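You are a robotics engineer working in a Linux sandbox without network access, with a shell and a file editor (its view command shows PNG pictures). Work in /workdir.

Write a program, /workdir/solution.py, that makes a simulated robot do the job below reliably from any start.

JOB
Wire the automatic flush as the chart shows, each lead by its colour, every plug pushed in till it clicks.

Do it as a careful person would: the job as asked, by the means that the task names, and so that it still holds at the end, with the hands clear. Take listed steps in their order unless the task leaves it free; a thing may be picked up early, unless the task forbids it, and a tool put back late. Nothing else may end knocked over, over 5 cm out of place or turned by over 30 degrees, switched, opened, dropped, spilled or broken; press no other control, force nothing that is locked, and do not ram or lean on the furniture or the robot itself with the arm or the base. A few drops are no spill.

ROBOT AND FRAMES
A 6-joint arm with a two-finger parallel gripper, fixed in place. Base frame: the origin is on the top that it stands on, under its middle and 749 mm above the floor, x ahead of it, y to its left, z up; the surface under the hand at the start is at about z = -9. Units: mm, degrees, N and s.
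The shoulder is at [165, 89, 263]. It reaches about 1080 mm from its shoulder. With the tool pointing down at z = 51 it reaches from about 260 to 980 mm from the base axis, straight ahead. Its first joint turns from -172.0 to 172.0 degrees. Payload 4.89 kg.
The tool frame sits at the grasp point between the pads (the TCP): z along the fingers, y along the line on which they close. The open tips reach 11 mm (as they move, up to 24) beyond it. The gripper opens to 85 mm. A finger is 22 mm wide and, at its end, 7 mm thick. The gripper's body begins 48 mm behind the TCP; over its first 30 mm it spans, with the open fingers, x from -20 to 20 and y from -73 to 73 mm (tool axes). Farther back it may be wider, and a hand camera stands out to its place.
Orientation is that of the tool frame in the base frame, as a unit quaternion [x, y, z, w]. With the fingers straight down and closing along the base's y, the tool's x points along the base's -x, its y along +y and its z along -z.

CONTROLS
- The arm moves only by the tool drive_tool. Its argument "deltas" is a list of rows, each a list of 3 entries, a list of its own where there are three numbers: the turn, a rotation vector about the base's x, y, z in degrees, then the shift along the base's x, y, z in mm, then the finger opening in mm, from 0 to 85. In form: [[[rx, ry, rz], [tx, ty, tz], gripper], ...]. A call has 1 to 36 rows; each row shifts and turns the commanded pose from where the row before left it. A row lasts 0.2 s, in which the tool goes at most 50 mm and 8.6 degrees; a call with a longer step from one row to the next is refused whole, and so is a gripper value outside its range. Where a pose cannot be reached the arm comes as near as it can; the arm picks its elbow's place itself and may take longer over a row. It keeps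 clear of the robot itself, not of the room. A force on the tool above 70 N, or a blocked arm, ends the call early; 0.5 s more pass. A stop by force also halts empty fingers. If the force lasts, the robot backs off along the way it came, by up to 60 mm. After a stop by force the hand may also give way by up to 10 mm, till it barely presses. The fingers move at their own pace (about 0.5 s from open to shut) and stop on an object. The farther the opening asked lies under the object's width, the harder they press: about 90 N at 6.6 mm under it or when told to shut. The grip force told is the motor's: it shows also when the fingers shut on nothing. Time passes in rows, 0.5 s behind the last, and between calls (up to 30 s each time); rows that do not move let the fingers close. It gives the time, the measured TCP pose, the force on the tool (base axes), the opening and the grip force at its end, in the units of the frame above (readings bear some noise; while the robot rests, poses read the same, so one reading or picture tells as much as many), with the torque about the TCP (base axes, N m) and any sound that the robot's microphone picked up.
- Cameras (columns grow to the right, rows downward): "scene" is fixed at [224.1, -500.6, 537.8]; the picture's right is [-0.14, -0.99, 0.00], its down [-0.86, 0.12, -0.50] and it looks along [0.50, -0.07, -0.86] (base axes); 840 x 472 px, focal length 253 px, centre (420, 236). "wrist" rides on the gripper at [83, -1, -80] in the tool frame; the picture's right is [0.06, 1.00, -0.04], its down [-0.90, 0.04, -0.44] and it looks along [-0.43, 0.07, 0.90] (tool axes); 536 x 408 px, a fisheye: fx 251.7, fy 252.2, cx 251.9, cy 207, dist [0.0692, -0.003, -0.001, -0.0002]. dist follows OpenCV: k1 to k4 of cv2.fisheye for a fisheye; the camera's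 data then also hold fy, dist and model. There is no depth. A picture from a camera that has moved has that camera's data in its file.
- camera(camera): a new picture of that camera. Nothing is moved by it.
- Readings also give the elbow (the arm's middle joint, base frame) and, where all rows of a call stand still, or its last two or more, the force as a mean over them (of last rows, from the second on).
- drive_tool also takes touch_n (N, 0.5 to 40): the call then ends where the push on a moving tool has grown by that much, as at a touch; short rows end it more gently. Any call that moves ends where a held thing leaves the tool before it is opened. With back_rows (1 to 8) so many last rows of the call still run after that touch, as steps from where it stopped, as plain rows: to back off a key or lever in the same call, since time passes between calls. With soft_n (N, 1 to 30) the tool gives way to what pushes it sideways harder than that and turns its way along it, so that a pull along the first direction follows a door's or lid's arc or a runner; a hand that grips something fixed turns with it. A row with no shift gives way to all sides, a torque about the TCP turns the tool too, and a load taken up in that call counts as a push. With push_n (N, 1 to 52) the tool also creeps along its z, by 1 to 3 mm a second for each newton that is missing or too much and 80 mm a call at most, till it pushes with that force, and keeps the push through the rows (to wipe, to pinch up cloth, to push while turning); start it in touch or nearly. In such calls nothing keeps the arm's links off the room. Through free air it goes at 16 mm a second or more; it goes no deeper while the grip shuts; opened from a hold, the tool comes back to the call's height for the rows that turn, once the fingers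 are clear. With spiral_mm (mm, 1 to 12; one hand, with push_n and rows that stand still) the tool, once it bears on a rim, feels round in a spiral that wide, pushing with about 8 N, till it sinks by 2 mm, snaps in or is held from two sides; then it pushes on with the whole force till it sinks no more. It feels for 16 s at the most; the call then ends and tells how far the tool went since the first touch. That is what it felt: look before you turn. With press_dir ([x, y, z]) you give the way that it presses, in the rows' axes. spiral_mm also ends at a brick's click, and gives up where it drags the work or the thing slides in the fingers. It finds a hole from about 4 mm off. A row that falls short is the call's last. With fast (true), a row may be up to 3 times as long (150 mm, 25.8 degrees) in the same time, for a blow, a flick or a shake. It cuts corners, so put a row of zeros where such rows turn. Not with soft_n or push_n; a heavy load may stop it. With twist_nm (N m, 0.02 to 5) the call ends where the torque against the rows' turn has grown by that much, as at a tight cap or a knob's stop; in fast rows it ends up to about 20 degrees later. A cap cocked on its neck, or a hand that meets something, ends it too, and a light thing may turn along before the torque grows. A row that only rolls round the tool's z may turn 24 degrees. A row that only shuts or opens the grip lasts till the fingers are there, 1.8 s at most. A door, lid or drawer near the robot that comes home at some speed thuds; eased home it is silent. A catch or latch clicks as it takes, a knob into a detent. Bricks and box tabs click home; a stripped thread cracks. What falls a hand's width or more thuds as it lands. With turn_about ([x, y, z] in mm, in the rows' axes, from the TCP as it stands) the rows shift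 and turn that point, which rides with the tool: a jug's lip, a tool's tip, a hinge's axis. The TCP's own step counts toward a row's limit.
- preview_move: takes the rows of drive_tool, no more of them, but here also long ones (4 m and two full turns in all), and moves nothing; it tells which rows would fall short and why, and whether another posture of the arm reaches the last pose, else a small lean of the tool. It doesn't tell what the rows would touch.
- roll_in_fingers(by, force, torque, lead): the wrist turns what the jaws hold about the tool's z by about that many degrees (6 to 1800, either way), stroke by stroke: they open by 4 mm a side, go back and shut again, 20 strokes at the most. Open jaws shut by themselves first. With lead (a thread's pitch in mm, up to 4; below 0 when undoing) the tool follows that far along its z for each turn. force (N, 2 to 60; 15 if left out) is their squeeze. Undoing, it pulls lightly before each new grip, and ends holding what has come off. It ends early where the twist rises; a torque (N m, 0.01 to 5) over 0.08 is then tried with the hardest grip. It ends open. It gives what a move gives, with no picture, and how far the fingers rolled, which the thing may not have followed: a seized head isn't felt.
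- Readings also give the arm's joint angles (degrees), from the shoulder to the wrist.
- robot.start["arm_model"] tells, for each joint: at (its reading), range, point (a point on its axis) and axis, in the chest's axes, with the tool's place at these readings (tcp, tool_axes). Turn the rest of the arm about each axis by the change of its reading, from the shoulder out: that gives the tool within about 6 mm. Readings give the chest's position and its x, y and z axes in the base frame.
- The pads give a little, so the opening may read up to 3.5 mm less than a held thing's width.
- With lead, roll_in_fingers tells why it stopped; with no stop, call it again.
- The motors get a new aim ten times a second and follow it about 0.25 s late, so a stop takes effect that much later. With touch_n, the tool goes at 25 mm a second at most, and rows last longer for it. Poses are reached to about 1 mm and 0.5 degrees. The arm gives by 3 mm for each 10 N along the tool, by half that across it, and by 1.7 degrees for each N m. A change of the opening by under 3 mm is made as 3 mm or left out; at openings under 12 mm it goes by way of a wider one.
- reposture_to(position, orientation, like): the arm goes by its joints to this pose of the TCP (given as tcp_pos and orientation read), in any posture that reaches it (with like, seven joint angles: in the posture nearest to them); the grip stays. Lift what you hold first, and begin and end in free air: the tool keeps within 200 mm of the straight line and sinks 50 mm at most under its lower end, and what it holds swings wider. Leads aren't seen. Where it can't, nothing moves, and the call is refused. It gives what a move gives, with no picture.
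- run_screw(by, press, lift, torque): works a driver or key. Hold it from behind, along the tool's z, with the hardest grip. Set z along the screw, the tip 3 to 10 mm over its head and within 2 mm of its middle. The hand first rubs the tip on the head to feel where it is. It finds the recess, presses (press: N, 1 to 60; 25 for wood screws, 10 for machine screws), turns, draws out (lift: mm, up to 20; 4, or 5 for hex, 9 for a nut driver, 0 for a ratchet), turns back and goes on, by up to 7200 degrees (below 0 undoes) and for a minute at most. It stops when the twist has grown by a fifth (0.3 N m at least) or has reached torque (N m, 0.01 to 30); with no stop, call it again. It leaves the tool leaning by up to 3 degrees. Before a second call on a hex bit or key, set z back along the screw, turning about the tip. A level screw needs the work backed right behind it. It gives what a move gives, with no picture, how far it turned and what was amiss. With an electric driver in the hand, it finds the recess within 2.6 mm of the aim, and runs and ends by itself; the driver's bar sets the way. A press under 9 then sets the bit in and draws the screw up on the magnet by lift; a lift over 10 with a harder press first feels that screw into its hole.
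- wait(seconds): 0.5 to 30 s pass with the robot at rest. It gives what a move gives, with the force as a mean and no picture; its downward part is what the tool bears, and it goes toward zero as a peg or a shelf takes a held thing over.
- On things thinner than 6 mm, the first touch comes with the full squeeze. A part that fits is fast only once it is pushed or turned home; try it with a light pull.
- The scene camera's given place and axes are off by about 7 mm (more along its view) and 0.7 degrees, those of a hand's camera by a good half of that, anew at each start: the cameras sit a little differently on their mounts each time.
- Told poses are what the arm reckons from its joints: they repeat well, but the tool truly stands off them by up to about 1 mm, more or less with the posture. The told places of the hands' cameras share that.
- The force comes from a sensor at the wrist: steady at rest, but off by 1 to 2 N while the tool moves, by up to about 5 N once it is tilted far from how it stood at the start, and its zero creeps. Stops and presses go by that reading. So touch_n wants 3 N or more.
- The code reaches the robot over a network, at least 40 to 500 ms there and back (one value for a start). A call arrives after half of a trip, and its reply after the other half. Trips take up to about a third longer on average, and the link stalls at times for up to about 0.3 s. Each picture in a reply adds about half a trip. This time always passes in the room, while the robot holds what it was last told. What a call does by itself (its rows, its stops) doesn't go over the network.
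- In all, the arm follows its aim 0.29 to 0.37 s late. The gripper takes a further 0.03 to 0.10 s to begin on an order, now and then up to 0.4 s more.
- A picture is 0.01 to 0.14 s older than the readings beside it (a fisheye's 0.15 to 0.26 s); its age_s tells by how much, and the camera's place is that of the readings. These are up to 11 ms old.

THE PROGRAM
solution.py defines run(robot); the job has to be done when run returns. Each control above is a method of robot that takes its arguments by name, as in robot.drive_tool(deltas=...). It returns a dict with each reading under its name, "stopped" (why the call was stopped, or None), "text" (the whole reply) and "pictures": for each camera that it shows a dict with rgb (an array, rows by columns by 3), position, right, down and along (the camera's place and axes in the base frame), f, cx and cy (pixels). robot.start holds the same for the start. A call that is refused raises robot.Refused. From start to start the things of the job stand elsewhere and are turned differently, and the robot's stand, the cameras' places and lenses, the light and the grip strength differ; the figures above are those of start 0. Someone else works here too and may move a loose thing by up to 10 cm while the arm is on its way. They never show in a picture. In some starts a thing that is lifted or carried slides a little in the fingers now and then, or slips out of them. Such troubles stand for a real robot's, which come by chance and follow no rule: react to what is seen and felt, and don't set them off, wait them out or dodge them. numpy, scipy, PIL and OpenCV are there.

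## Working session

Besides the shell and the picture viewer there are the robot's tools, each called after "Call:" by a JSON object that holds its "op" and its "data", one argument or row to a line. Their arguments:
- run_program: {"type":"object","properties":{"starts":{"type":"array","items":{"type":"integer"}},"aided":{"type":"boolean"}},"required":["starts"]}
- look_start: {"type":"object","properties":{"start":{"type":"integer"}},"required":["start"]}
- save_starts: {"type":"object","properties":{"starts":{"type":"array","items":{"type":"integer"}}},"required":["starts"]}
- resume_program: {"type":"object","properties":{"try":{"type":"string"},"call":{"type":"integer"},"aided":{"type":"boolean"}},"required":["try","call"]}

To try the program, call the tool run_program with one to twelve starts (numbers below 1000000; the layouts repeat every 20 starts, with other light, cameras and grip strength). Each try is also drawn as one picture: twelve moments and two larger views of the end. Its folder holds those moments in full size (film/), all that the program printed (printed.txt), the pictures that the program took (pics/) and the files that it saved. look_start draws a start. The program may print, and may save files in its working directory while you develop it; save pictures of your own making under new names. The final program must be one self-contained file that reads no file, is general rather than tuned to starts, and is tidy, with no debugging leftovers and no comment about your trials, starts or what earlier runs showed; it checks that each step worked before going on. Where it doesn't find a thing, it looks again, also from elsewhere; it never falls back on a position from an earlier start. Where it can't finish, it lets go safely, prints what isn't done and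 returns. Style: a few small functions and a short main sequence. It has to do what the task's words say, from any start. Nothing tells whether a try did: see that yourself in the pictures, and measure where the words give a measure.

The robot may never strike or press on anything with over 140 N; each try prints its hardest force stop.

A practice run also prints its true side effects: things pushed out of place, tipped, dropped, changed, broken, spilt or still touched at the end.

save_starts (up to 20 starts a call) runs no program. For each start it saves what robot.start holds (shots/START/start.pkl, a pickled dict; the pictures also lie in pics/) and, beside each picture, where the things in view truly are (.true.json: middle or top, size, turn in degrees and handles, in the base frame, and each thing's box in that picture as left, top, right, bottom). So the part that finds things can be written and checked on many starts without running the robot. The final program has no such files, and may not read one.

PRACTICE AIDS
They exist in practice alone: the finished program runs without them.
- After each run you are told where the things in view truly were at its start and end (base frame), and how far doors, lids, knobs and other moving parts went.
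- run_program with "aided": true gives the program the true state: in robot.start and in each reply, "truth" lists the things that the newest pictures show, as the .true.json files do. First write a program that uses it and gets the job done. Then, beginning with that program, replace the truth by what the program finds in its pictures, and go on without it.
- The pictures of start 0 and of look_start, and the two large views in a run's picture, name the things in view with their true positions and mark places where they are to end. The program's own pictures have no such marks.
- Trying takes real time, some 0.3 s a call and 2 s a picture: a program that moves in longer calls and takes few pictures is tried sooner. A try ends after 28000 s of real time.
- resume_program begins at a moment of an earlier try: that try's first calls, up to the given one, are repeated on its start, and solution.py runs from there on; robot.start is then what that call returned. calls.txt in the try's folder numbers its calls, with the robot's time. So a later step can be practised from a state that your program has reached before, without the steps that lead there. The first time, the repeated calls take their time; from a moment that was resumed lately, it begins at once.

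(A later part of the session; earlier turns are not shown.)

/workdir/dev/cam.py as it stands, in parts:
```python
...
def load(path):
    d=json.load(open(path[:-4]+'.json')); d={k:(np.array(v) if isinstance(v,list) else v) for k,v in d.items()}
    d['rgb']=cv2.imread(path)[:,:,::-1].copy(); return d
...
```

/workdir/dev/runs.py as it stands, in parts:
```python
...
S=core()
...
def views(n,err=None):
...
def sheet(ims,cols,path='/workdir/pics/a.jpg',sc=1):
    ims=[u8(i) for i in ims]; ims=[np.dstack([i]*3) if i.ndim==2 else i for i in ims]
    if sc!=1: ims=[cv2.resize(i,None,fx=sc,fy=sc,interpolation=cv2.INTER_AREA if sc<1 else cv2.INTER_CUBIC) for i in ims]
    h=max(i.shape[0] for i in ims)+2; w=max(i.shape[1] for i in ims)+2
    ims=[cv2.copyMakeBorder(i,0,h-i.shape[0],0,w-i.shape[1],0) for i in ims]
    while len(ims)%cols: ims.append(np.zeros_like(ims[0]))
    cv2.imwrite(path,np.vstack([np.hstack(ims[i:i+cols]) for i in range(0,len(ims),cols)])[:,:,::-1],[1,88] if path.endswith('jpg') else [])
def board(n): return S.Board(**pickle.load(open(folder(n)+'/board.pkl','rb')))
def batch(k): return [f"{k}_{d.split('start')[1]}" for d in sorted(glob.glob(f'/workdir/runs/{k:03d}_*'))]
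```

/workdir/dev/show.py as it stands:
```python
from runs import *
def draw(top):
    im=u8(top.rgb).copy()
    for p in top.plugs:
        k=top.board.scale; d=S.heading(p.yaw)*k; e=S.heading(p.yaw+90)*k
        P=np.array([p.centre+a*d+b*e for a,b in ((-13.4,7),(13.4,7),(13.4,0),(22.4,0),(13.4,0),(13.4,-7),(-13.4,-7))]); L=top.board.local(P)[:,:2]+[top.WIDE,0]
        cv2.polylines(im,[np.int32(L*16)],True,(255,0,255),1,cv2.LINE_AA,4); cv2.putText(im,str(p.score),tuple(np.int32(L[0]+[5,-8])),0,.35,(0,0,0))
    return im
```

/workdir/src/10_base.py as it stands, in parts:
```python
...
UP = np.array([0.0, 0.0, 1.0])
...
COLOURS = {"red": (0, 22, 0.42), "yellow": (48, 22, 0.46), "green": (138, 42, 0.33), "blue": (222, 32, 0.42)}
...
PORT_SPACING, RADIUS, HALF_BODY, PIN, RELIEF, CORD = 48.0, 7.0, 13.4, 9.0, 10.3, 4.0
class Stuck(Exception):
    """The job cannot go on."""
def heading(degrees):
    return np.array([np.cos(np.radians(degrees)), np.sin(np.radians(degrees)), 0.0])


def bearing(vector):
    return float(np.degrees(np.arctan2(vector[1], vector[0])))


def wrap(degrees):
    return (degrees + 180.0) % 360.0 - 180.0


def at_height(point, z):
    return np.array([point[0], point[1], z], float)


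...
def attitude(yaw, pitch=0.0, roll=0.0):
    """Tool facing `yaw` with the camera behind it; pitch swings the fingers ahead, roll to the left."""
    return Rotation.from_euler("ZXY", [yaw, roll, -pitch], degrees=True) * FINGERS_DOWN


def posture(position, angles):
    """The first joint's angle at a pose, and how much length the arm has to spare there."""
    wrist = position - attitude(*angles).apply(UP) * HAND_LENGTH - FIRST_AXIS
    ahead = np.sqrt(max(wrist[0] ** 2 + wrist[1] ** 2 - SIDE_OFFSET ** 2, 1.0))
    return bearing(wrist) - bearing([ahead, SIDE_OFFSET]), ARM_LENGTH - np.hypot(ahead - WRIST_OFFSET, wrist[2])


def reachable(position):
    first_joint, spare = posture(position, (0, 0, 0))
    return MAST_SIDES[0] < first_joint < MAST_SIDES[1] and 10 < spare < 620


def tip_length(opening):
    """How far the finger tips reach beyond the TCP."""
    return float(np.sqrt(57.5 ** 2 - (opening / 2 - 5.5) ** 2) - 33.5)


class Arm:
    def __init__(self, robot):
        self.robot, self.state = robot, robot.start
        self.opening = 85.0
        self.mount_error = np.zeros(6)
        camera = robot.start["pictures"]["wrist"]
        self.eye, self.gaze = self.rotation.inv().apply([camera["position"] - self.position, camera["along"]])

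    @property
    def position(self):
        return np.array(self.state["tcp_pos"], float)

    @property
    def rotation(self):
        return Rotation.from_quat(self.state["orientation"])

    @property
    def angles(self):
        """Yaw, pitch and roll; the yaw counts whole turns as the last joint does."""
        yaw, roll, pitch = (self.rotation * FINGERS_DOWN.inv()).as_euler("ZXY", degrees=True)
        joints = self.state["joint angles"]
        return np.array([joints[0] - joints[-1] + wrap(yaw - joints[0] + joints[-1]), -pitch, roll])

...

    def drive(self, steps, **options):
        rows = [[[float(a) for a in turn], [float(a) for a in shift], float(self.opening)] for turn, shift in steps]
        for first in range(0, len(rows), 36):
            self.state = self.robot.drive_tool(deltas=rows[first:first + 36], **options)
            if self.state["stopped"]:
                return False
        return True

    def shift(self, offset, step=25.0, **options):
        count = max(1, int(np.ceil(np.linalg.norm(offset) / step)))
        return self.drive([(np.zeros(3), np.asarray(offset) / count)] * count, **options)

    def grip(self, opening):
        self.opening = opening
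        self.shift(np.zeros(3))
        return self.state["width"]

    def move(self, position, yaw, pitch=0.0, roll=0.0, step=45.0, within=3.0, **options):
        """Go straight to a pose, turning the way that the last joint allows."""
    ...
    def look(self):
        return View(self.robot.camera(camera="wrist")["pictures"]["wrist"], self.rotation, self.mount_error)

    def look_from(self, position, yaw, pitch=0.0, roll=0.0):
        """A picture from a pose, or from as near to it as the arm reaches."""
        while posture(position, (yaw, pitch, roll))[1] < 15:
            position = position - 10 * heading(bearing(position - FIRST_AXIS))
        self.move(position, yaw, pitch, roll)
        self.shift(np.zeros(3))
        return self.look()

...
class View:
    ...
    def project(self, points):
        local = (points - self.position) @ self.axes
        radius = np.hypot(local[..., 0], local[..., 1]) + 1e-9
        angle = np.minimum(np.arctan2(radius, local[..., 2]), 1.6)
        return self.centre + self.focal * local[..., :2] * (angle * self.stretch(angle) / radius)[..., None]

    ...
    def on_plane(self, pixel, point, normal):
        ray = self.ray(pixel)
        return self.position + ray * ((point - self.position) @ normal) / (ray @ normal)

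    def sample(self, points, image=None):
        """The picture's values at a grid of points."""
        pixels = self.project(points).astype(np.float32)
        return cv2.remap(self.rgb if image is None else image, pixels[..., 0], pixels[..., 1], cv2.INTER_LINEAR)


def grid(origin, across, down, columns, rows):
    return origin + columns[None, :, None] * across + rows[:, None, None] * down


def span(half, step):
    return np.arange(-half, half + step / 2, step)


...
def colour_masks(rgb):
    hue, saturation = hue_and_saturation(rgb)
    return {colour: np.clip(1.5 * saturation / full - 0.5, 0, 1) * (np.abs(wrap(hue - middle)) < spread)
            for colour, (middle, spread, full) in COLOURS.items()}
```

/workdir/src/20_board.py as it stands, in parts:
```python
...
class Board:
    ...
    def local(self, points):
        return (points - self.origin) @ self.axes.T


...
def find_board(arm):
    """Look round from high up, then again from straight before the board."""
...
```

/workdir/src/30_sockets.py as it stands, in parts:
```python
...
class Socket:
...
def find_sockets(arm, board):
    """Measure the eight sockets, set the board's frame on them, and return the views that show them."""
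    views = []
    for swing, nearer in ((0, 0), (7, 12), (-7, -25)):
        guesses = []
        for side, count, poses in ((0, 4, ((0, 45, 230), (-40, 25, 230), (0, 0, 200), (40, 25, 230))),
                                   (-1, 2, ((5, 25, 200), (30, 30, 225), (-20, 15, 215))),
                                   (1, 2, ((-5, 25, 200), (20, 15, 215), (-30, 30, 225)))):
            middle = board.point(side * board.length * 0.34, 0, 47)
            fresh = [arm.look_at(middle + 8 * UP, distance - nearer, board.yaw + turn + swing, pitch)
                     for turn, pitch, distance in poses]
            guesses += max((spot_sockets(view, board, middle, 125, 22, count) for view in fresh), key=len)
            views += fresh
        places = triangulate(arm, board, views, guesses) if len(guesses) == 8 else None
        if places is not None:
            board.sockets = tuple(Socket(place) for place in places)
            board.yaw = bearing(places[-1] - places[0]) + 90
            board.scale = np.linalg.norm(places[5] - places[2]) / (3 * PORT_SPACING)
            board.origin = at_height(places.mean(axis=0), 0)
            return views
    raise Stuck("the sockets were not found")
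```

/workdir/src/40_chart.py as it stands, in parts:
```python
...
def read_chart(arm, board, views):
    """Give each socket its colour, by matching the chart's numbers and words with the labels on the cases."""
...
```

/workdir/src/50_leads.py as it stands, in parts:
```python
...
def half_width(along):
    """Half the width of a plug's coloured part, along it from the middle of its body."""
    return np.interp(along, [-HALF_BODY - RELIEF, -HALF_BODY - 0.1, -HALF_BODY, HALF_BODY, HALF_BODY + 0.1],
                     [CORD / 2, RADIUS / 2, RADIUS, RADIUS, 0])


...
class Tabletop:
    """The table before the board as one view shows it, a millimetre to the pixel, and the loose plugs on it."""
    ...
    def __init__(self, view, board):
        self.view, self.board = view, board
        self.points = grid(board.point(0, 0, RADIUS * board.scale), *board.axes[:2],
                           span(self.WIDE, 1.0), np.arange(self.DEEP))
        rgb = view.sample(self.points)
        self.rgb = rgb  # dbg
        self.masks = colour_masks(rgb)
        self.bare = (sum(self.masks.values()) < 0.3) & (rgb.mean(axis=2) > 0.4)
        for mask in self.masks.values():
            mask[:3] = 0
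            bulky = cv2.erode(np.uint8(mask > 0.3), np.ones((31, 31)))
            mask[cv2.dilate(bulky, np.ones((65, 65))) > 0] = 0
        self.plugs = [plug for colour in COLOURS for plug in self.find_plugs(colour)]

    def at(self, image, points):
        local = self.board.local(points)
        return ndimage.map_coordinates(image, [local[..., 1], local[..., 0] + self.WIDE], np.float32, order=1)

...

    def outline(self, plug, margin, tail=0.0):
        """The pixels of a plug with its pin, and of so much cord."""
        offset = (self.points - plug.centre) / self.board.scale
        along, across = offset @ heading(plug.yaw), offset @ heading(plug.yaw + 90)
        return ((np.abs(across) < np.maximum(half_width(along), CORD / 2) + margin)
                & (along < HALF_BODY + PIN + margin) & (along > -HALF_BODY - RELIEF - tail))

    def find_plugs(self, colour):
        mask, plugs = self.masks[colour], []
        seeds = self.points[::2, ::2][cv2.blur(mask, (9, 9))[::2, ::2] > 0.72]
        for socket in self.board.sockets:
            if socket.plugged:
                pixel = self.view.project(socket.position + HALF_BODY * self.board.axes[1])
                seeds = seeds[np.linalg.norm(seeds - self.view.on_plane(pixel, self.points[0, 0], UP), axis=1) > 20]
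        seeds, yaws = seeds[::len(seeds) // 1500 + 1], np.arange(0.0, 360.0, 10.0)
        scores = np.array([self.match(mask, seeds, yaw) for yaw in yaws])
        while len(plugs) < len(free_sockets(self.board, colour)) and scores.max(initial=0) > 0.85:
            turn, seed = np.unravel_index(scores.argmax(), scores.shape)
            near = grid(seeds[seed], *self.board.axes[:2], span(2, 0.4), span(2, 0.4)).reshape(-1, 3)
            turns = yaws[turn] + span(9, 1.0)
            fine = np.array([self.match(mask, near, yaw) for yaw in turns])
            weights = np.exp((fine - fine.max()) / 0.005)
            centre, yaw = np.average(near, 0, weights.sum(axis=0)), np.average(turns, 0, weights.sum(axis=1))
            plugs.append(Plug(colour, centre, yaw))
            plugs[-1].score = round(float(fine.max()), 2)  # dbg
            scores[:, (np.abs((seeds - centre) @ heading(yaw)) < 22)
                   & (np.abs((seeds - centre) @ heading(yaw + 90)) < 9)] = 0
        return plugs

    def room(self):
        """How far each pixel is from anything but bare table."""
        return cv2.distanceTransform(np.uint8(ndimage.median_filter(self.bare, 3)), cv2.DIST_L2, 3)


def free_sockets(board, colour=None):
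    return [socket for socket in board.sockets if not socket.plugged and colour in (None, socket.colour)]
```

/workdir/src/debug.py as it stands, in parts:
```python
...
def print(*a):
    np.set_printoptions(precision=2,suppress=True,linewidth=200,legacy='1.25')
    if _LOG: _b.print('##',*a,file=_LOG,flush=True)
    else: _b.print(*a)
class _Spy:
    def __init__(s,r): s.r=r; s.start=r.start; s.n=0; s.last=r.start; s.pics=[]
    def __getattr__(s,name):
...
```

View /workdir/pics/a.jpg

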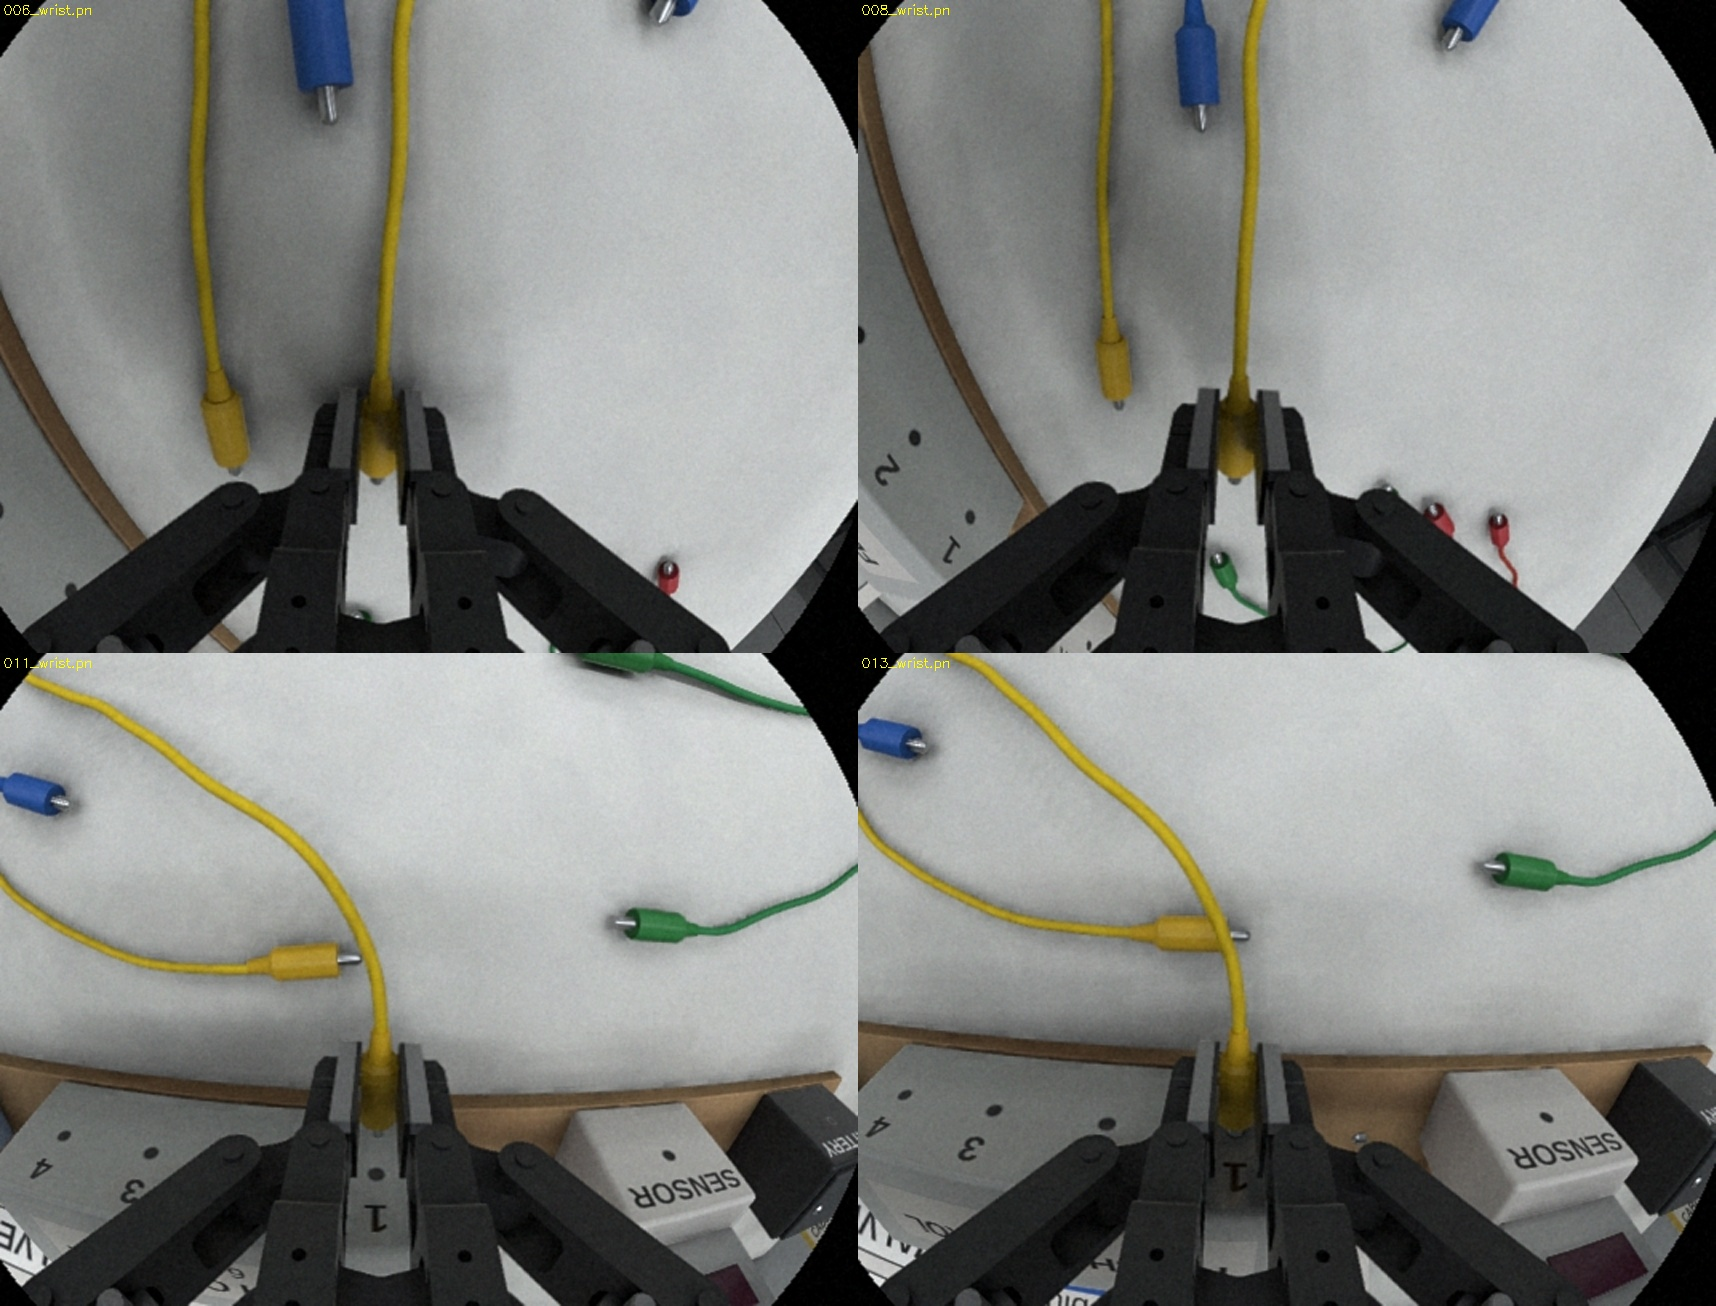

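```bash
cd /workdir && python - <<'E'
s=open('src/50_leads.py').read()
s=s.replace('''        self.bare = (sum(self.masks.values()) < 0.3) & (rgb.mean(axis=2) > 0.4)
''','''        self.coloured = sum(self.masks.values())
        self.bare = (self.coloured < 0.3) & (rgb.mean(axis=2) > 0.4)
''')
i=s.index('    def room(self)')
s=s[:i]+'''    def room(self):
        """How far each pixel is from anything but bare table."""
        return cv2.distanceTransform(np.uint8(ndimage.median_filter(self.bare, 3)), cv2.DIST_L2, 3)

    def beside(self, image, point, yaw, along, across):
        """How many square millimetres of a mask lie in two strips, one on either side of a line."""
        sides = np.r_[np.arange(*across), -np.arange(*across)]
        return np.sum(self.at(image, grid(point, heading(yaw), heading(yaw + 90), np.arange(*along), sides)) > 0.3)

    def follow_cord(self, plug):
        """Places along a plug's cord: the point on the table, the cord's direction, the way to the plug."""
        mask = cv2.GaussianBlur(self.masks[plug.colour], (0, 0), 1.5)
        point, yaw = plug.centre - 20 * heading(plug.yaw), plug.yaw + 180
        for length in range(25, 450, 5):
            turns = yaw + span(33, 3.0)
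            rays = point + np.array([heading(turn) for turn in turns])[:, None] * np.arange(3, 16)[:, None]
            scores = self.at(mask, rays).mean(axis=1) - 0.002 * np.abs(turns - yaw)
            if scores.max() < 0.04:
                return
            yaw = turns[scores.argmax()]
            point = point + 5 * heading(yaw)
            middle = self.view.on_plane(self.view.project(point), self.board.point(0, 0, CORD / 2), UP)
            yield middle - CORD / 2 * UP, yaw, length


def free_sockets(board, colour=None):
    return [socket for socket in board.sockets if not socket.plugged and colour in (None, socket.colour)]


def overview(arm, board, turn=0):
    """The table from above, from the first of several places that shows a loose plug."""
    places = [(0, 130), (200, 130), (-200, 130), (0, 260), (330, 200), (-330, 200)]
    for right, out in np.roll(places, -turn, axis=0):
        if reachable(board.point(right, out, 290)):
            top = Tabletop(arm.look_from(board.point(right, out, 290), board.yaw, -10), board)
            print('seen', [(p.colour, *board.local(p.centre)[:2].round(), round(wrap(p.yaw - board.yaw)), p.score) for p in top.plugs])  # dbg
            if top.plugs:
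                return top
    raise Stuck("no loose plug is to be seen")


def close_up(arm, board, plug):
    """A near view of a plug, and the plug as that shows it; None if it isn't there."""
    right, out, _ = board.local(plug.centre)
    top = Tabletop(arm.look_from(board.point(right, max(out - 60, 45), 145), board.yaw), board)
    return top, min((seen for seen in top.plugs
                     if seen.colour == plug.colour and np.linalg.norm(seen.centre - plug.centre) < 40),
                    key=lambda seen: np.linalg.norm(seen.centre - plug.centre), default=None)


def feel_table(arm, board):
    """Set the board's frame at the table's height, by a touch on a bare spot."""
    top = overview(arm, board)
    spots = [spot for spot in top.points[100:280:10, top.WIDE - 200:top.WIDE + 200:10].reshape(-1, 3) if reachable(spot)]
    spot = spots[top.at(top.room(), np.array(spots)).argmax()]
    arm.opening = 20.0
    if not arm.move(spot + 45 * UP, board.yaw) or arm.shift(-60 * UP, 2.0, touch_n=4):
        raise Stuck("the table was not felt")
    print('table', arm.position[2] - tip_length(arm.opening), 'guess', board.origin[2])  # dbg
    board.origin[2] = arm.position[2] - tip_length(arm.opening)
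    arm.shift(100 * UP)
'''
open('src/50_leads.py','w').write(s+'\n\n')
s=open('src/30_sockets.py').read()
s=s.replace("board.origin = at_height(places.mean(axis=0), 0)","board.origin = places.mean(axis=0) - 50 * UP")
open('src/30_sockets.py','w').write(s)
E
cat > src/60_grasp.py <<'E'
# ---------------------------------------------------------------- taking hold

GAP = 9.0  # how much wider than a thing the fingers open
NOSE = 21.5  # how far a plug's body stands out ahead of the TCP, so that the hand clears the cases


@dataclass
class Grasp:
    """Where the finger tips go. Only a firm grasp is fit for plugging in; `cord` is the way to the plug."""
    tips: np.ndarray
    yaw: float
    width: float
    firm: bool = False
    cord: float = 0.0


def hand_fits(board, grasp):
    """Whether the hand and its camera clear the cases and the plugs that stand in them."""
    axes = np.array([heading(grasp.yaw), heading(grasp.yaw + 90)])
    corners = grasp.tips + np.array([(20, 60), (20, -60), (-20, 60), (-20, -60), (-103, 22), (-103, -22)]) @ axes
    standing = [socket.position + out * board.axes[1] for socket in board.sockets if socket.plugged for out in (20, 45)]
    return (reachable(grasp.tips + 24 * UP) and board.local(corners)[:, 1].min() > 4
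            and not any(np.all(np.abs(axes @ (point - grasp.tips)) < (28, 55)) for point in standing))


def grasps(top, plug, by_body=True):
    """The ways to take hold of a plug, best first: firmly, by its top over cords, or by its cord."""
    width, foot = 2 * RADIUS * top.board.scale, at_height(plug.centre, top.board.origin[2])
    fingers = width / 2 + 2.5, (width + GAP) / 2 + 8.5
    behind = NOSE - HALF_BODY * top.board.scale
    others = sum((top.outline(other, 0.5) for other in top.plugs if other is not plug), np.zeros_like(top.coloured))
    found = []
    if top.beside(top.coloured + others, foot, plug.yaw, (-behind - 12, 20), fingers) < 6:
        found.append(Grasp(foot - behind * heading(plug.yaw) + 1.8 * UP, plug.yaw, width, firm=True))
    if by_body and top.beside(top.coloured - top.masks[plug.colour], foot, plug.yaw, (-12, 12), (0.5, 4)) < 6:
        for ahead, turn in product((0, -7, 7, -14, 14), (0, 180)):
            tips = foot + ahead * heading(plug.yaw) + (CORD + 0.4) * UP
            if top.beside(others, tips, plug.yaw, (-12, 13), (width / 2, fingers[1])) < 3:
                found.append(Grasp(tips, plug.yaw + turn, width))
    for point, yaw, length in top.follow_cord(plug):
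        if length >= 45 and top.beside(top.coloured + others, at_height(point, 0), yaw, (-12, 13), (6, 17)) < 12:
            found += [Grasp(point + 0.3 * UP, yaw + turn, CORD, cord=length) for turn in (180, 0)]
    return [grasp for grasp in found if hand_fits(top.board, grasp)]


def let_go(arm, board):
    arm.grip(2 * RADIUS * board.scale + GAP)
    arm.shift(UP * max(0.0, 145 - board.local(arm.position)[2]))


def take(arm, board, grasp):
    """Lower the open fingers with care and shut them; True if they hold something of the right width."""
    arm.opening = max(grasp.width + GAP, 17.0)
    goal = grasp.tips + tip_length(grasp.width) * UP
    if (arm.move(goal + 120 * UP, grasp.yaw) and arm.move(goal + 60 * UP, grasp.yaw)
            and arm.move(goal + 20 * UP, grasp.yaw, within=1.0, touch_n=6)):
        arm.move(goal, grasp.yaw, step=2.5, within=0.6, touch_n=4)
    if np.linalg.norm(arm.position - goal) < 1.7 and abs(arm.grip(0.0) - grasp.width) < (1.2 if grasp.firm else 3.0):
        return True
    let_go(arm, board)
    return False


def free_place(top, plug, grasp):
    """Where to bring the fingers so that the plug, which trails behind them, comes to lie in the open."""
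    board = top.board
    places = np.array([place for place in top.points[130:390:10, 130:-130:10].reshape(-1, 3) if reachable(place)])
    ways = np.linalg.norm(places - plug.centre, axis=1) + 1e-6
    ends = plug.centre + (places - plug.centre) * np.clip(1 - grasp.cord / ways, 0, 1)[:, None]
    room = top.room()
    merit = (np.minimum(top.at(room, ends), 40) + np.minimum(top.at(room, places), 25)
             + np.minimum(board.local(ends)[:, 1], 120) - 0.06 * ways)
    for socket in board.sockets:
        if socket.colour == plug.colour and socket.plugged:
            merit -= 2 * np.clip(np.linalg.norm(places - socket.position, axis=1) + grasp.cord - 400, 0, None)
    return at_height(places[merit.argmax()], grasp.tips[2])


def lay_down(arm, board, place, yaw):
    """Bring what the fingers hold to a place on the table and let go of it there."""
    over = at_height(place, arm.position[2])
    arm.move(over, yaw, touch_n=6)
    arm.move(at_height(arm.position, place[2] + 34), arm.angles[0], touch_n=5)
    arm.move(at_height(arm.position, place[2] + 25), arm.angles[0], step=2.5, touch_n=4)
    let_go(arm, board)


E
cat > src/70_insert.py <<'E'
# ---------------------------------------------------------------- plugging in

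STIFFNESS = 3.0  # newtons for each millimetre that the arm is told to go into something
HARDEST_PUSH = 56.0


def lean_for(board, socket):
    """The least roll about the plug's axis at which the arm reaches a socket."""
    def spare(roll):
        return posture(socket.position - attitude(board.yaw, 0, roll).apply([-NOSE, 0, 19]), (board.yaw, 0, roll))[1]
    return max(sorted(range(-40, 41, 5), key=abs), key=lambda roll: min(spare(roll), 40))


def seen_nose(arm, board, colour, depth):
    """How far ahead of the TCP the held plug's body ends in a picture, given its axis' depth in the hand."""
    view, ahead = arm.look(), np.arange(8, 42, 0.25)
    forward, side, down = arm.rotation.apply([(-1, 0, 0), (0, 1, 0), (0, 0, 1)])
    back = grid(arm.position + (depth - RADIUS * board.scale) * down, forward, side, ahead, span(1.5, 0.5))
    return ahead[np.argmax(colour_masks(view.sample(back))[colour].mean(axis=0) < 0.5)]


def push_home(arm, board):
    """Push straight in until the plug goes no farther, then ease off; True if it clicked."""
    forward, rest, clicked = heading(board.yaw), arm.force, False
    arm.shift(20 * forward, 2.0, touch_n=4)
    touched = arm.position
    for _ in range(12):
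        before, clicked = arm.position, clicked or arm.heard_click
        arm.shift(2.5 * forward, 1.3)
        if ((arm.position - before) @ forward < 0.3 or (rest - arm.force) @ forward > HARDEST_PUSH
                or (arm.position - touched) @ forward > PIN + 4):
            break
    clicked = clicked or arm.heard_click
    print('push', clicked, 'force', ((rest - arm.force) @ forward).round(1), 'touch', board.local(touched), 'end', board.local(arm.position))  # dbg
    arm.shift(-forward * max(0.0, (rest - arm.force) @ forward - 2) / STIFFNESS, 4.0)
    return clicked or arm.heard_click


def plug_in(arm, board, socket):
    """Carry the plug just taken to a socket and push it home; True if it clicked."""
    depth = arm.position[2] - board.origin[2] - RADIUS * board.scale
    roll, outward = lean_for(board, socket), board.axes[1]
    seat = socket.position - attitude(board.yaw, 0, roll).apply([-NOSE, 0, depth])
    right, out, _ = board.local(arm.position)
    height = board.local(seat)[2] + 18
    yaw = arm.angles[0]
    if not (arm.move(board.point(right, out, height), yaw, touch_n=8)
            and (out > 100 or arm.move(board.point(right, 110, height), yaw, touch_n=8))
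            and arm.move(seat + 90 * outward + 18 * UP, board.yaw, 0, roll, touch_n=8)):
        return False
    arm.shift(np.zeros(3))
    nose = seen_nose(arm, board, socket.colour, depth)
    print('nose', nose, 'depth', depth, 'roll', roll, 'seat', board.local(seat))  # dbg
    if abs(nose - NOSE) > 4 or not arm.move(seat + 19 * outward + 18 * UP, board.yaw, 0, roll, touch_n=8):
        return False
    for aside, up in ((0, 0), (0, 2.2), (0, -2.2), (2.2, 0), (-2.2, 0)):
        if not arm.move(seat + np.array([aside, 17, up]) @ board.axes, board.yaw, 0, roll, within=0.5, touch_n=25):
            break
        if push_home(arm, board):
            return True
        arm.shift(outward * (17 - (arm.position - seat) @ outward), 4.0)
    arm.shift(10 * outward + 18 * UP, touch_n=8)
    arm.shift(80 * outward, touch_n=8)
    return False


def choose_socket(top, plug):
    """Of a lead's free sockets, the one that neither drags its other plug along nor hangs over it."""
    mates = [other.centre for other in top.plugs
             if other.colour == plug.colour and np.linalg.norm(other.centre - plug.centre) > 8] or [plug.centre]
    return min(free_sockets(top.board, plug.colour),
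               key=lambda socket: abs(np.linalg.norm(socket.position - mates[0]) - 220))


def inspect(arm, board):
    for group in (board.sockets[:2], board.sockets[2:6], board.sockets[6:]):
        middle = np.mean([socket.position for socket in group], axis=0)
        arm.look_from(middle + 130 * UP, board.yaw)


E
cat > src/80_main.py <<'E'
# ---------------------------------------------------------------- the job

def next_plug(top, setbacks):
    """Plugs near the board go first, before cords come to hang over them; so do those that lie free."""
    def effort(plug):
        ways = grasps(top, plug)
        return (top.board.local(plug.centre)[1] + 60 * len(free_sockets(top.board, plug.colour))
                + 70 * setbacks[plug.colour] + (600 if not ways else 0 if ways[0].firm else 90 + ways[0].cord / 3))
    return min(top.plugs, key=effort)


def handle_plug(arm, board, top, plug, setbacks):
    """Plug one plug in, or else lay it where it is easier to take; True if it went in."""
    socket = choose_socket(top, plug)
    near, plug = close_up(arm, board, plug)
    ways = grasps(near, plug, by_body=setbacks % 3 < 2) if plug else []
    print('plug', plug and (plug.colour, board.local(plug.centre), wrap(plug.yaw - board.yaw), plug.score), ways[:1], 'to', board.sockets.index(socket))  # dbg
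    if not ways or not take(arm, board, ways[0]):
        return False
    if not ways[0].firm:
        arm.shift(22 * UP, touch_n=6)
    elif plug_in(arm, board, socket):
        socket.plugged = True
        let_go(arm, board)
        return True
    if arm.state["width"] > 1:
        lay_down(arm, board, free_place(top, plug, ways[0]), arm.angles[0])
    else:
        let_go(arm, board)
    return False


def wire(arm, board):
    _pickle.dump({**vars(board), 'sockets': [vars(s) for s in board.sockets], 'mount': arm.mount_error}, open('board.pkl', 'wb'))  # dbg
    setbacks = dict.fromkeys(COLOURS, 0)
    for _ in range(22):
        top = overview(arm, board)
        plug = next_plug(top, setbacks)
        went_in = handle_plug(arm, board, top, plug, setbacks[plug.colour])
        setbacks[plug.colour] = 0 if went_in else setbacks[plug.colour] + 1
        print('RESULT', plug.colour, went_in, ''.join(str(int(s.plugged)) for s in board.sockets), arm.state['time_s'])  # dbg
        if not free_sockets(board):
            inspect(arm, board)
        if not free_sockets(board):
            return
    raise Stuck("some plugs would not go in")


def run(robot):
    arm = Arm(robot)
    try:
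        board = find_board(arm)
        read_chart(arm, board, find_sockets(arm, board))
        feel_table(arm, board)
        wire(arm, board)
        print("All eight plugs have clicked home.")
    except (Stuck, robot.Refused) as reason:
        print("The wiring is not done:", reason)
E
python - <<'E'
s=open('/workdir/src/10_base.py').read()
s=s.replace('''    def drive(self, steps''','''    @property
    def heard_click(self):
        return any(sound in str(self.state.get("heard")) for sound in ("snap", "click"))

    def drive(self, steps''')
open('/workdir/src/10_base.py','w').write(s)
s=open('/workdir/src/debug.py').read()
s=s.replace("s.last=r.start; s.pics=[]","s.last=r.start; s.pics=[]; s.Refused=r.Refused")
open('/workdir/src/debug.py','w').write(s)
E
cd dev && cat > t2.py <<'E'
from show import *
import time
cal=pickle.load(open('cal7.pkl','rb'))
ims=[]
for n in batch(7):
    m,sk=cal[n]; V=views(n,m); b=board(n)
    sk=np.array(sk)
    b.sockets=tuple(S.Socket(p,c) for p,c in zip(sk,'red yellow yellow red green blue blue green'.split()))
    b.yaw=S.bearing(sk[-1]-sk[0])+90; b.scale=np.linalg.norm(sk[5]-sk[2])/144; b.origin=S.at_height(sk.mean(0),sk[:,2].mean()-10-40*b.scale)
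    t0=time.time(); t=S.Tabletop(V[-14],b); t1=time.time(); im=draw(t)
    px=lambda p: tuple(np.int32(b.local(p)[:2]+[560,0]))
    for p in t.plugs:
        for q,_,_ in t.follow_cord(p): cv2.circle(im,px(q),0,(255,255,255))
        g=S.grasps(t,p)
        if g:
            g=g[0]; e=S.heading(g.yaw+90)*18
            cv2.line(im,px(g.tips-e),px(g.tips+e),(0,160,0) if g.firm else (0,0,0),2)
            if not g.firm: cv2.arrowedLine(im,px(g.tips),px(S.free_place(t,p,g)),(0,0,0),1,tipLength=0.03)
    t2=time.time(); p=S.next_plug(t,dict.fromkeys(S.COLOURS,0)); cv2.circle(im,px(p.centre),28,(0,0,0))
    print(n,t1-t0,time.time()-t2,[S.lean_for(b,s) for s in b.sockets])
    ims.append(im[:400])
sheet(ims,2,sc=0.8)
E
python t2.py
```

```text
7_40 1.3588640689849854 0.8982067108154297 [5, 0, 0, 0, 0, 0, 0, 0]
7_41 1.4683654308319092 0.8300530910491943 [5, 0, 0, 0, 0, 0, 0, 0]
7_42 1.840336561203003 0.7868452072143555 [0, 0, 0, 0, 0, 0, 0, -15]
7_43 1.5458745956420898 0.7549633979797363 [0, 0, 0, 0, 0, 0, 0, -15]
7_44 1.8178598880767822 0.6651604175567627 [5, 0, 0, 0, 0, 0, 0, 0]
7_45 1.873417615890503 0.7388246059417725 [0, 0, 0, 0, 0, 0, 0, -20]
7_47 1.5583345890045166 0.6710293292999268 [0, 0, 0, 0, 0, 0, 0, -15]
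7_48 1.4619874954223633 0.6016826629638672 [10, 0, 0, 0, 0, 0, 0, 0]
7_49 1.6326801776885986 0.7949376106262207 [0, 0, 0, 0, 0, 0, 0, -15]
7_6 1.860706090927124 0.7543833255767822 [0, 0, 0, 0, 0, 0, 0, -10]
```

View /workdir/pics/a.jpg

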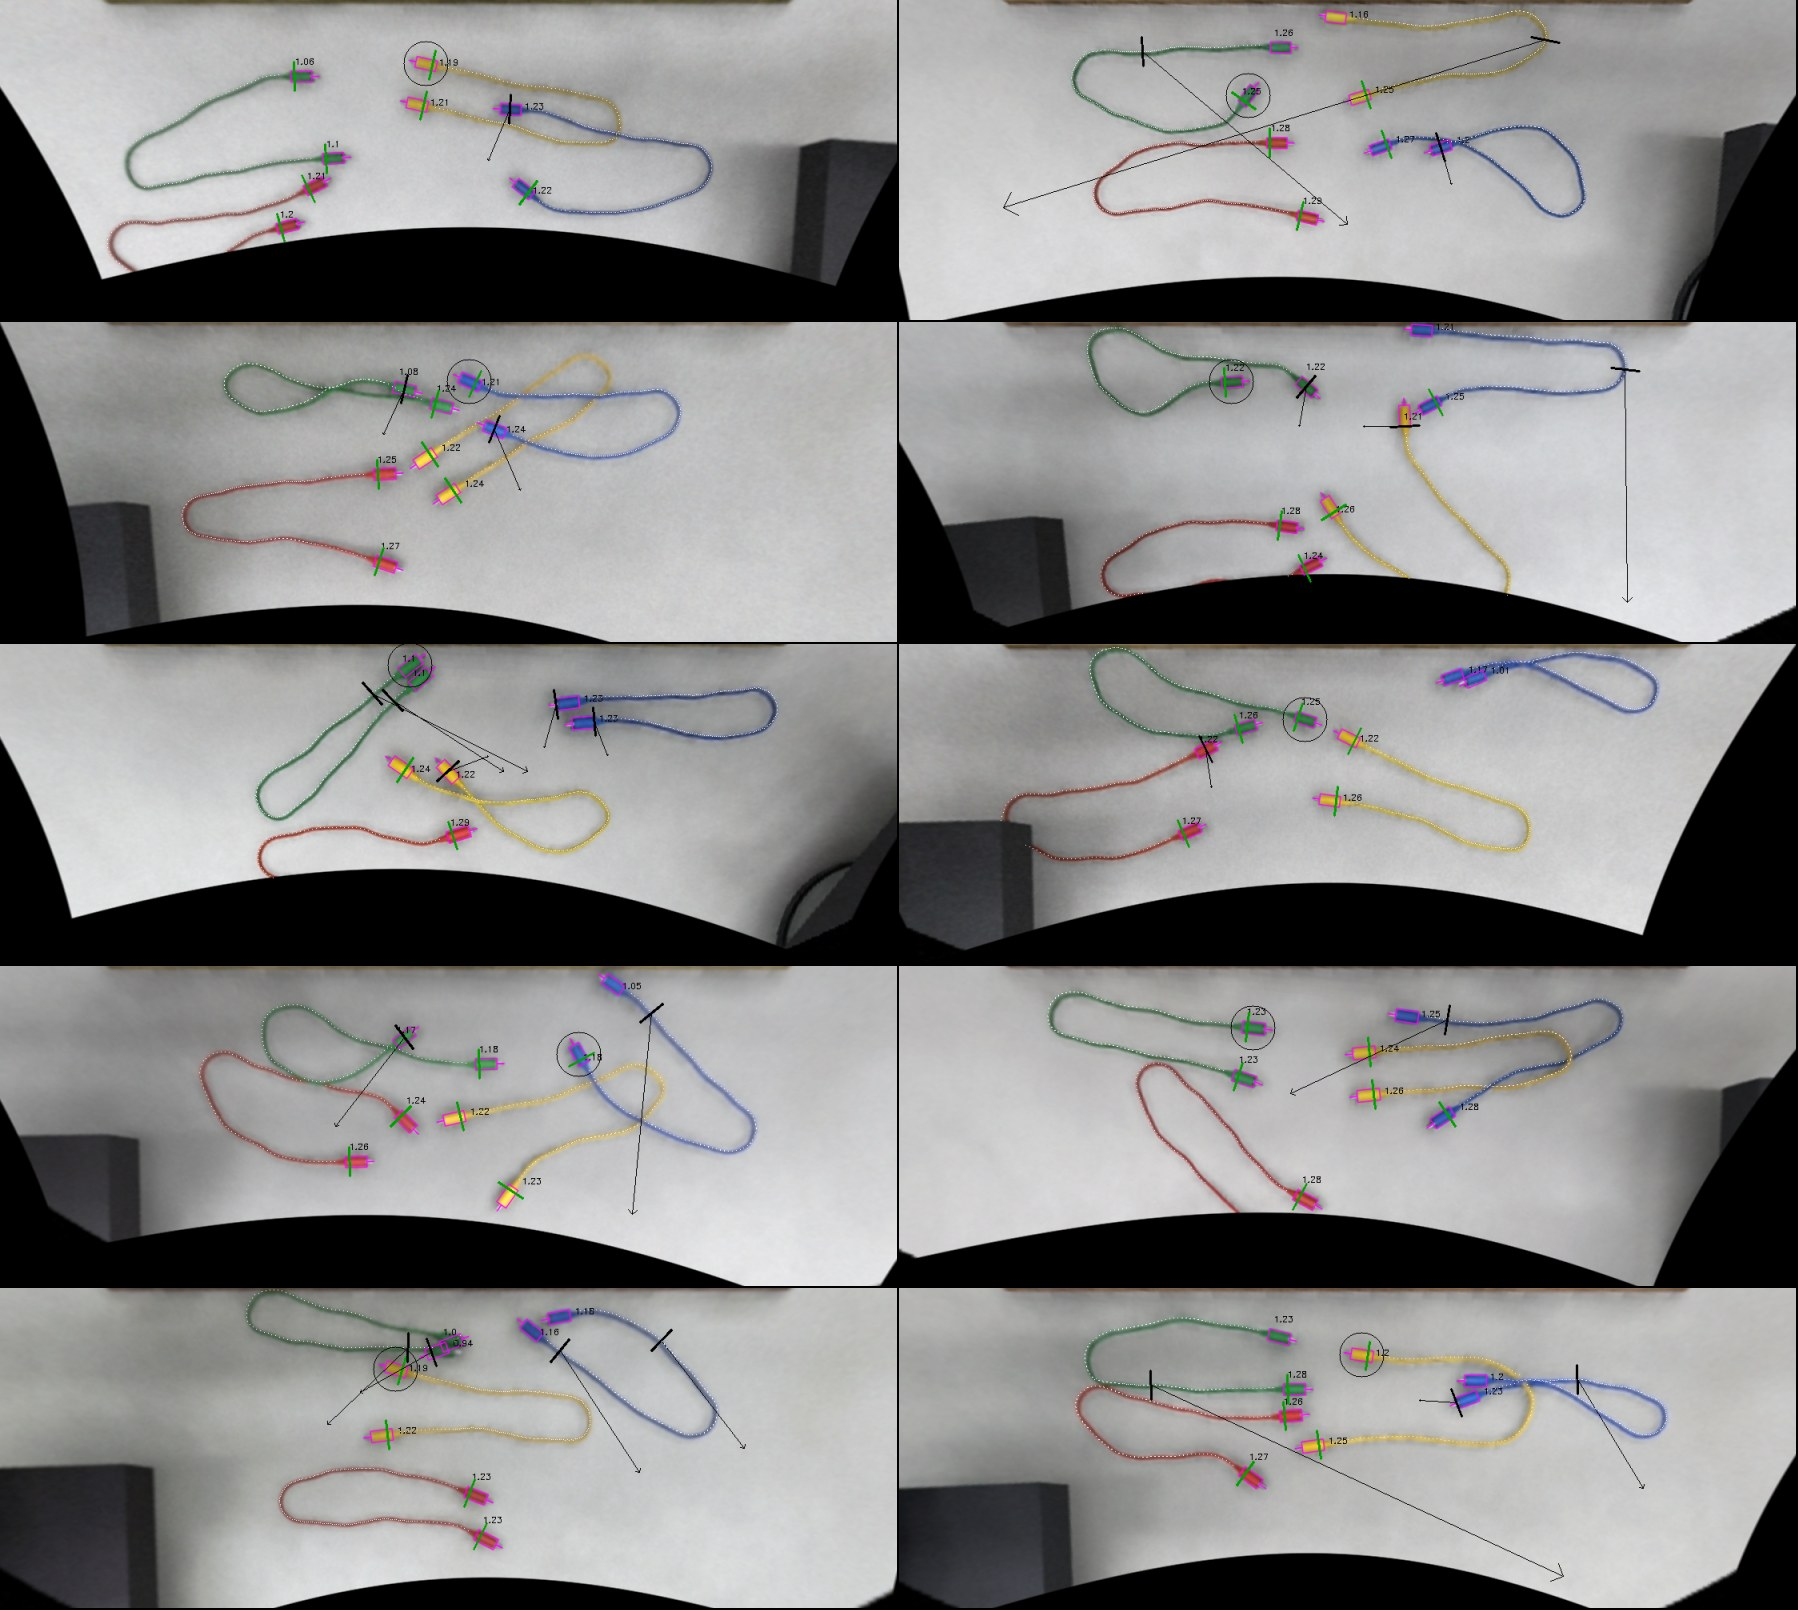

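```bash
cd /workdir && python - <<'E'
s=open('src/10_base.py').read()
s=s.replace('''def reachable(position):
    first_joint, spare = posture(position, (0, 0, 0))''','''def reachable(position, angles=(0, 0, 0)):
    first_joint, spare = posture(position, angles)''')
open('src/10_base.py','w').write(s)
s=open('src/60_grasp.py').read()
i=s.index('def free_place'); j=s.index('def lay_down')
free=s[i:j]
s='''# ---------------------------------------------------------------- taking hold

GAP = 9.0  # how much wider than a plug the fingers open
NOSE = 21.5  # how far a plug's body stands out ahead of the TCP, so that the hand clears the cases
# The corners of the fingers, knuckles, gripper, camera and wrist in the tool's axes, from the finger tips.
HAND = np.array([(x, side * y, -z) for side in (-1, 1) for ends, y, z in (
    ((-11, 11), 19, 0), ((-20, 20), 44, 45), ((-20, 20), 60, 75), ((-20, 20), 68, 100), ((-38, 103), 22, 88),
    ((-50, 50), 50, 270)) for x in ends], float)
LEANS = sorted(product((0, 12, -12, 25, -25), (0, 7, -7, 14, -14)), key=lambda lean: abs(lean[0]) + 2 * abs(lean[1]))


@dataclass
class Grasp:
    """Only a firm grasp is fit for plugging in; `cord` is the way from the fingers to the plug."""
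    tips: np.ndarray
    angles: tuple
    width: float
    firm: bool = False
    cord: float = 0.0

    @property
    def position(self):
        return self.tips - attitude(*self.angles).apply(UP) * tip_length(self.width)


def hand_fits(board, grasp):
    """Whether the arm gets there, with the hand clear of the cases and of the plugs that stand in them."""
    _, out, up = board.local(grasp.tips + attitude(*grasp.angles).apply(HAND)).T
    if np.any(out < np.interp(up, (88, 100, 155, 165), (3, -9, -9, -70))):
        return False
    axes = np.array([heading(grasp.angles[0]), heading(grasp.angles[0] + 90)])
    standing = [socket.position + out * board.axes[1] for socket in board.sockets if socket.plugged for out in (15, 40)]
    return (reachable(grasp.position, grasp.angles)
            and not any(np.all(np.abs(axes @ (point - grasp.tips)) < (28, 52)) for point in standing))


def holds(top, plug, by_body):
    """Where the fingers have room to move a plug: on its upper half, above any cords, or else along its cord."""
    width = 2 * RADIUS * top.board.scale
    others = top.others(plug)
    if by_body and top.beside(top.coloured - top.masks[plug.colour], plug.centre, plug.yaw, (-12, 12), (0.5, 4)) < 6:
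        for ahead in (0, -7, 7, -14, 14):
            point = at_height(plug.centre + ahead * heading(plug.yaw), top.board.origin[2] + CORD + 0.5)
            if top.beside(others, point, plug.yaw, (-12, 13), (width / 2, (width + GAP) / 2 + 8.5)) < 3:
                yield point, plug.yaw, width, 0
    clutter = top.coloured + others
    for point, yaw, length in top.follow_cord(plug):
        if length >= 40 and top.beside(clutter, point, yaw, (-12, 13), (6, 17)) < 12:
            yield point + 0.5 * UP, yaw + 180, CORD, length


def plan_grasp(top, plug, by_body=True):
    """A firm grasp on a plug that lies free, else one that will do to move it, else None."""
    board, width = top.board, 2 * RADIUS * top.board.scale
    tips = at_height(plug.centre - (NOSE - HALF_BODY * board.scale) * heading(plug.yaw), board.origin[2] + 1.8)
    firm = Grasp(tips, (plug.yaw, 0, 0), width, firm=True)
    fingers = width / 2 + 2.5, (width + GAP) / 2 + 8.5
    if top.beside(top.coloured + top.others(plug), tips, plug.yaw, (-12, 28), fingers) < 6 and hand_fits(board, firm):
        return firm
    for point, yaw, width, cord in holds(top, plug, by_body):
        for (pitch, roll), turn in product(LEANS, (0, 180)):
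            angles = yaw + turn, pitch, roll / (2 if cord else 1)
            grasp = Grasp(point + 11 * abs(np.sin(np.radians(pitch))) * UP, angles, width, cord=cord)
            if hand_fits(board, grasp):
                return grasp
    return None


def let_go(arm, board):
    arm.grip(2 * RADIUS * board.scale + GAP)
    arm.shift(UP * max(0.0, 145 - board.local(arm.position)[2]))


def take(arm, board, grasp):
    """Lower the open fingers with care and shut them; True if they hold something of the right width."""
    arm.opening, goal = max(grasp.width + GAP, 17.0), grasp.position
    if (arm.move(goal + 120 * UP, *grasp.angles) and arm.move(goal + 60 * UP, *grasp.angles)
            and arm.move(goal + 20 * UP, *grasp.angles, within=1.0, touch_n=6)):
        arm.move(goal, *grasp.angles, step=2.5, within=0.6, touch_n=4)
    slack = 1.3 if grasp.firm else 3.0
    if abs(arm.position[2] - goal[2]) < slack and abs(arm.grip(0.0) - grasp.width) < slack:
        return True
    let_go(arm, board)
    return False


'''+free.replace("return at_height(places[merit.argmax()], grasp.tips[2])","return grasp.position + at_height(places[merit.argmax()] - grasp.tips, 0)")+'''def lay_down(arm, board, place, angles):
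    """Bring what the fingers hold to a place on the table, or as far as its cord allows, and let go there."""
    arm.move(at_height(place, arm.position[2]), *angles, touch_n=6)
    arm.move(at_height(arm.position, place[2] + 12), *angles, touch_n=5)
    arm.move(at_height(arm.position, place[2] + 1), *angles, step=2.5, touch_n=4)
    let_go(arm, board)


'''
open('src/60_grasp.py','w').write(s)
s=open('src/50_leads.py').read()
i=s.index('    def outline'); j=s.index('    def find_plugs')
s=s[:i]+'''    def others(self, plug):
        """A mask of all the loose plugs but one, with their pins."""
        mask = np.zeros_like(self.coloured)
        for other in set(self.plugs) - {plug}:
            offset = (self.points - other.centre) / self.board.scale
            along, across = offset @ heading(other.yaw), offset @ heading(other.yaw + 90)
            mask[(np.abs(across) < np.maximum(half_width(along), 3)) & (np.abs(along - 2) < HALF_BODY + PIN - 2)] = 1
        return mask

'''+s[j:]
open('src/50_leads.py','w').write(s)
s=open('src/80_main.py').read()
s=s.replace("ways = grasps(top, plug)","grasp = plan_grasp(top, plug)").replace("600 if not ways else","600 if not grasp else").replace("ways = grasps(near, plug, by_body=setbacks % 3 < 2) if plug else []","grasp = plug and plan_grasp(near, plug, by_body=setbacks % 3 < 2)").replace("ways[:1]","grasp").replace("not ways","not grasp").replace("ways[0]","grasp")
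s=s.replace("free_place(top, plug, grasp), arm.angles[0])","free_place(top, plug, grasp), (arm.angles[0], *grasp.angles[1:]))")
open('src/80_main.py','w').write(s)
s=open('dev/t2.py').read()
s=s.replace("S.grasps","S.plan_grasp").replace("g=g[0]; e=S.heading(g.yaw+90)*18","e=S.heading(g.angles[0]+90)*18; print('   ',p.colour,g.angles[1:],g.cord) if not g.firm else 0")
open('dev/t2.py','w').write(s)
E
cat > build.sh <<'E'
#!/bin/sh
cd /workdir
if [ "$1" = final ]; then cat src/[0-9]*.py | grep -v '# dbg$' > solution.py; else cat src/[0-9]*.py $1 src/debug.py > solution.py; fi
python -m py_compile solution.py
E
chmod +x build.sh; ./build.sh; cd dev; python t2.py
```

```text
    blue (0, 0.0) 0
7_40 1.2896363735198975 0.5716021060943604 [5, 0, 0, 0, 0, 0, 0, 0]
    yellow (0, 0.0) 285
    green (0, 7.0) 0
    blue (0, 0.0) 0
7_41 1.4026918411254883 0.7464902400970459 [5, 0, 0, 0, 0, 0, 0, 0]
    green (0, 0.0) 0
    blue (0, 0.0) 0
7_42 1.8126275539398193 0.5431535243988037 [0, 0, 0, 0, 0, 0, 0, -15]
    yellow (0, 0.0) 0
    green (0, 0.0) 0
    blue (0, 0.0) 275
7_43 1.4060423374176025 0.6370189189910889 [0, 0, 0, 0, 0, 0, 0, -15]
    yellow (0, 0.0) 0
    green (0, 0.0) 40
    green (25, 0.0) 40
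    blue (0, 0.0) 0
    blue (0, 0.0) 0
7_44 1.6843798160552979 0.6208541393280029 [5, 0, 0, 0, 0, 0, 0, 0]
    red (0, 0.0) 0
    blue (0, 14.0) 0
    blue (25, 7.0) 0
7_45 1.7256784439086914 0.622633695602417 [0, 0, 0, 0, 0, 0, 0, -20]
    green (0, 0.0) 0
    blue (25, -14.0) 0
7_47 1.5968115329742432 0.5800583362579346 [0, 0, 0, 0, 0, 0, 0, -15]
    blue (0, 7.0) 0
7_48 1.4502582550048828 0.41876983642578125 [10, 0, 0, 0, 0, 0, 0, 0]
    green (12, 0.0) 0
    green (0, 0.0) 0
    blue (12, 14.0) 0
    blue (25, 0.0) 0
7_49 1.6092350482940674 0.7447407245635986 [0, 0, 0, 0, 0, 0, 0, -15]
    green (0, 7.0) 0
    blue (0, 0.0) 125
    blue (0, 0.0) 0
7_6 1.7615878582000732 0.6819748878479004 [0, 0, 0, 0, 0, 0, 0, -10]
```

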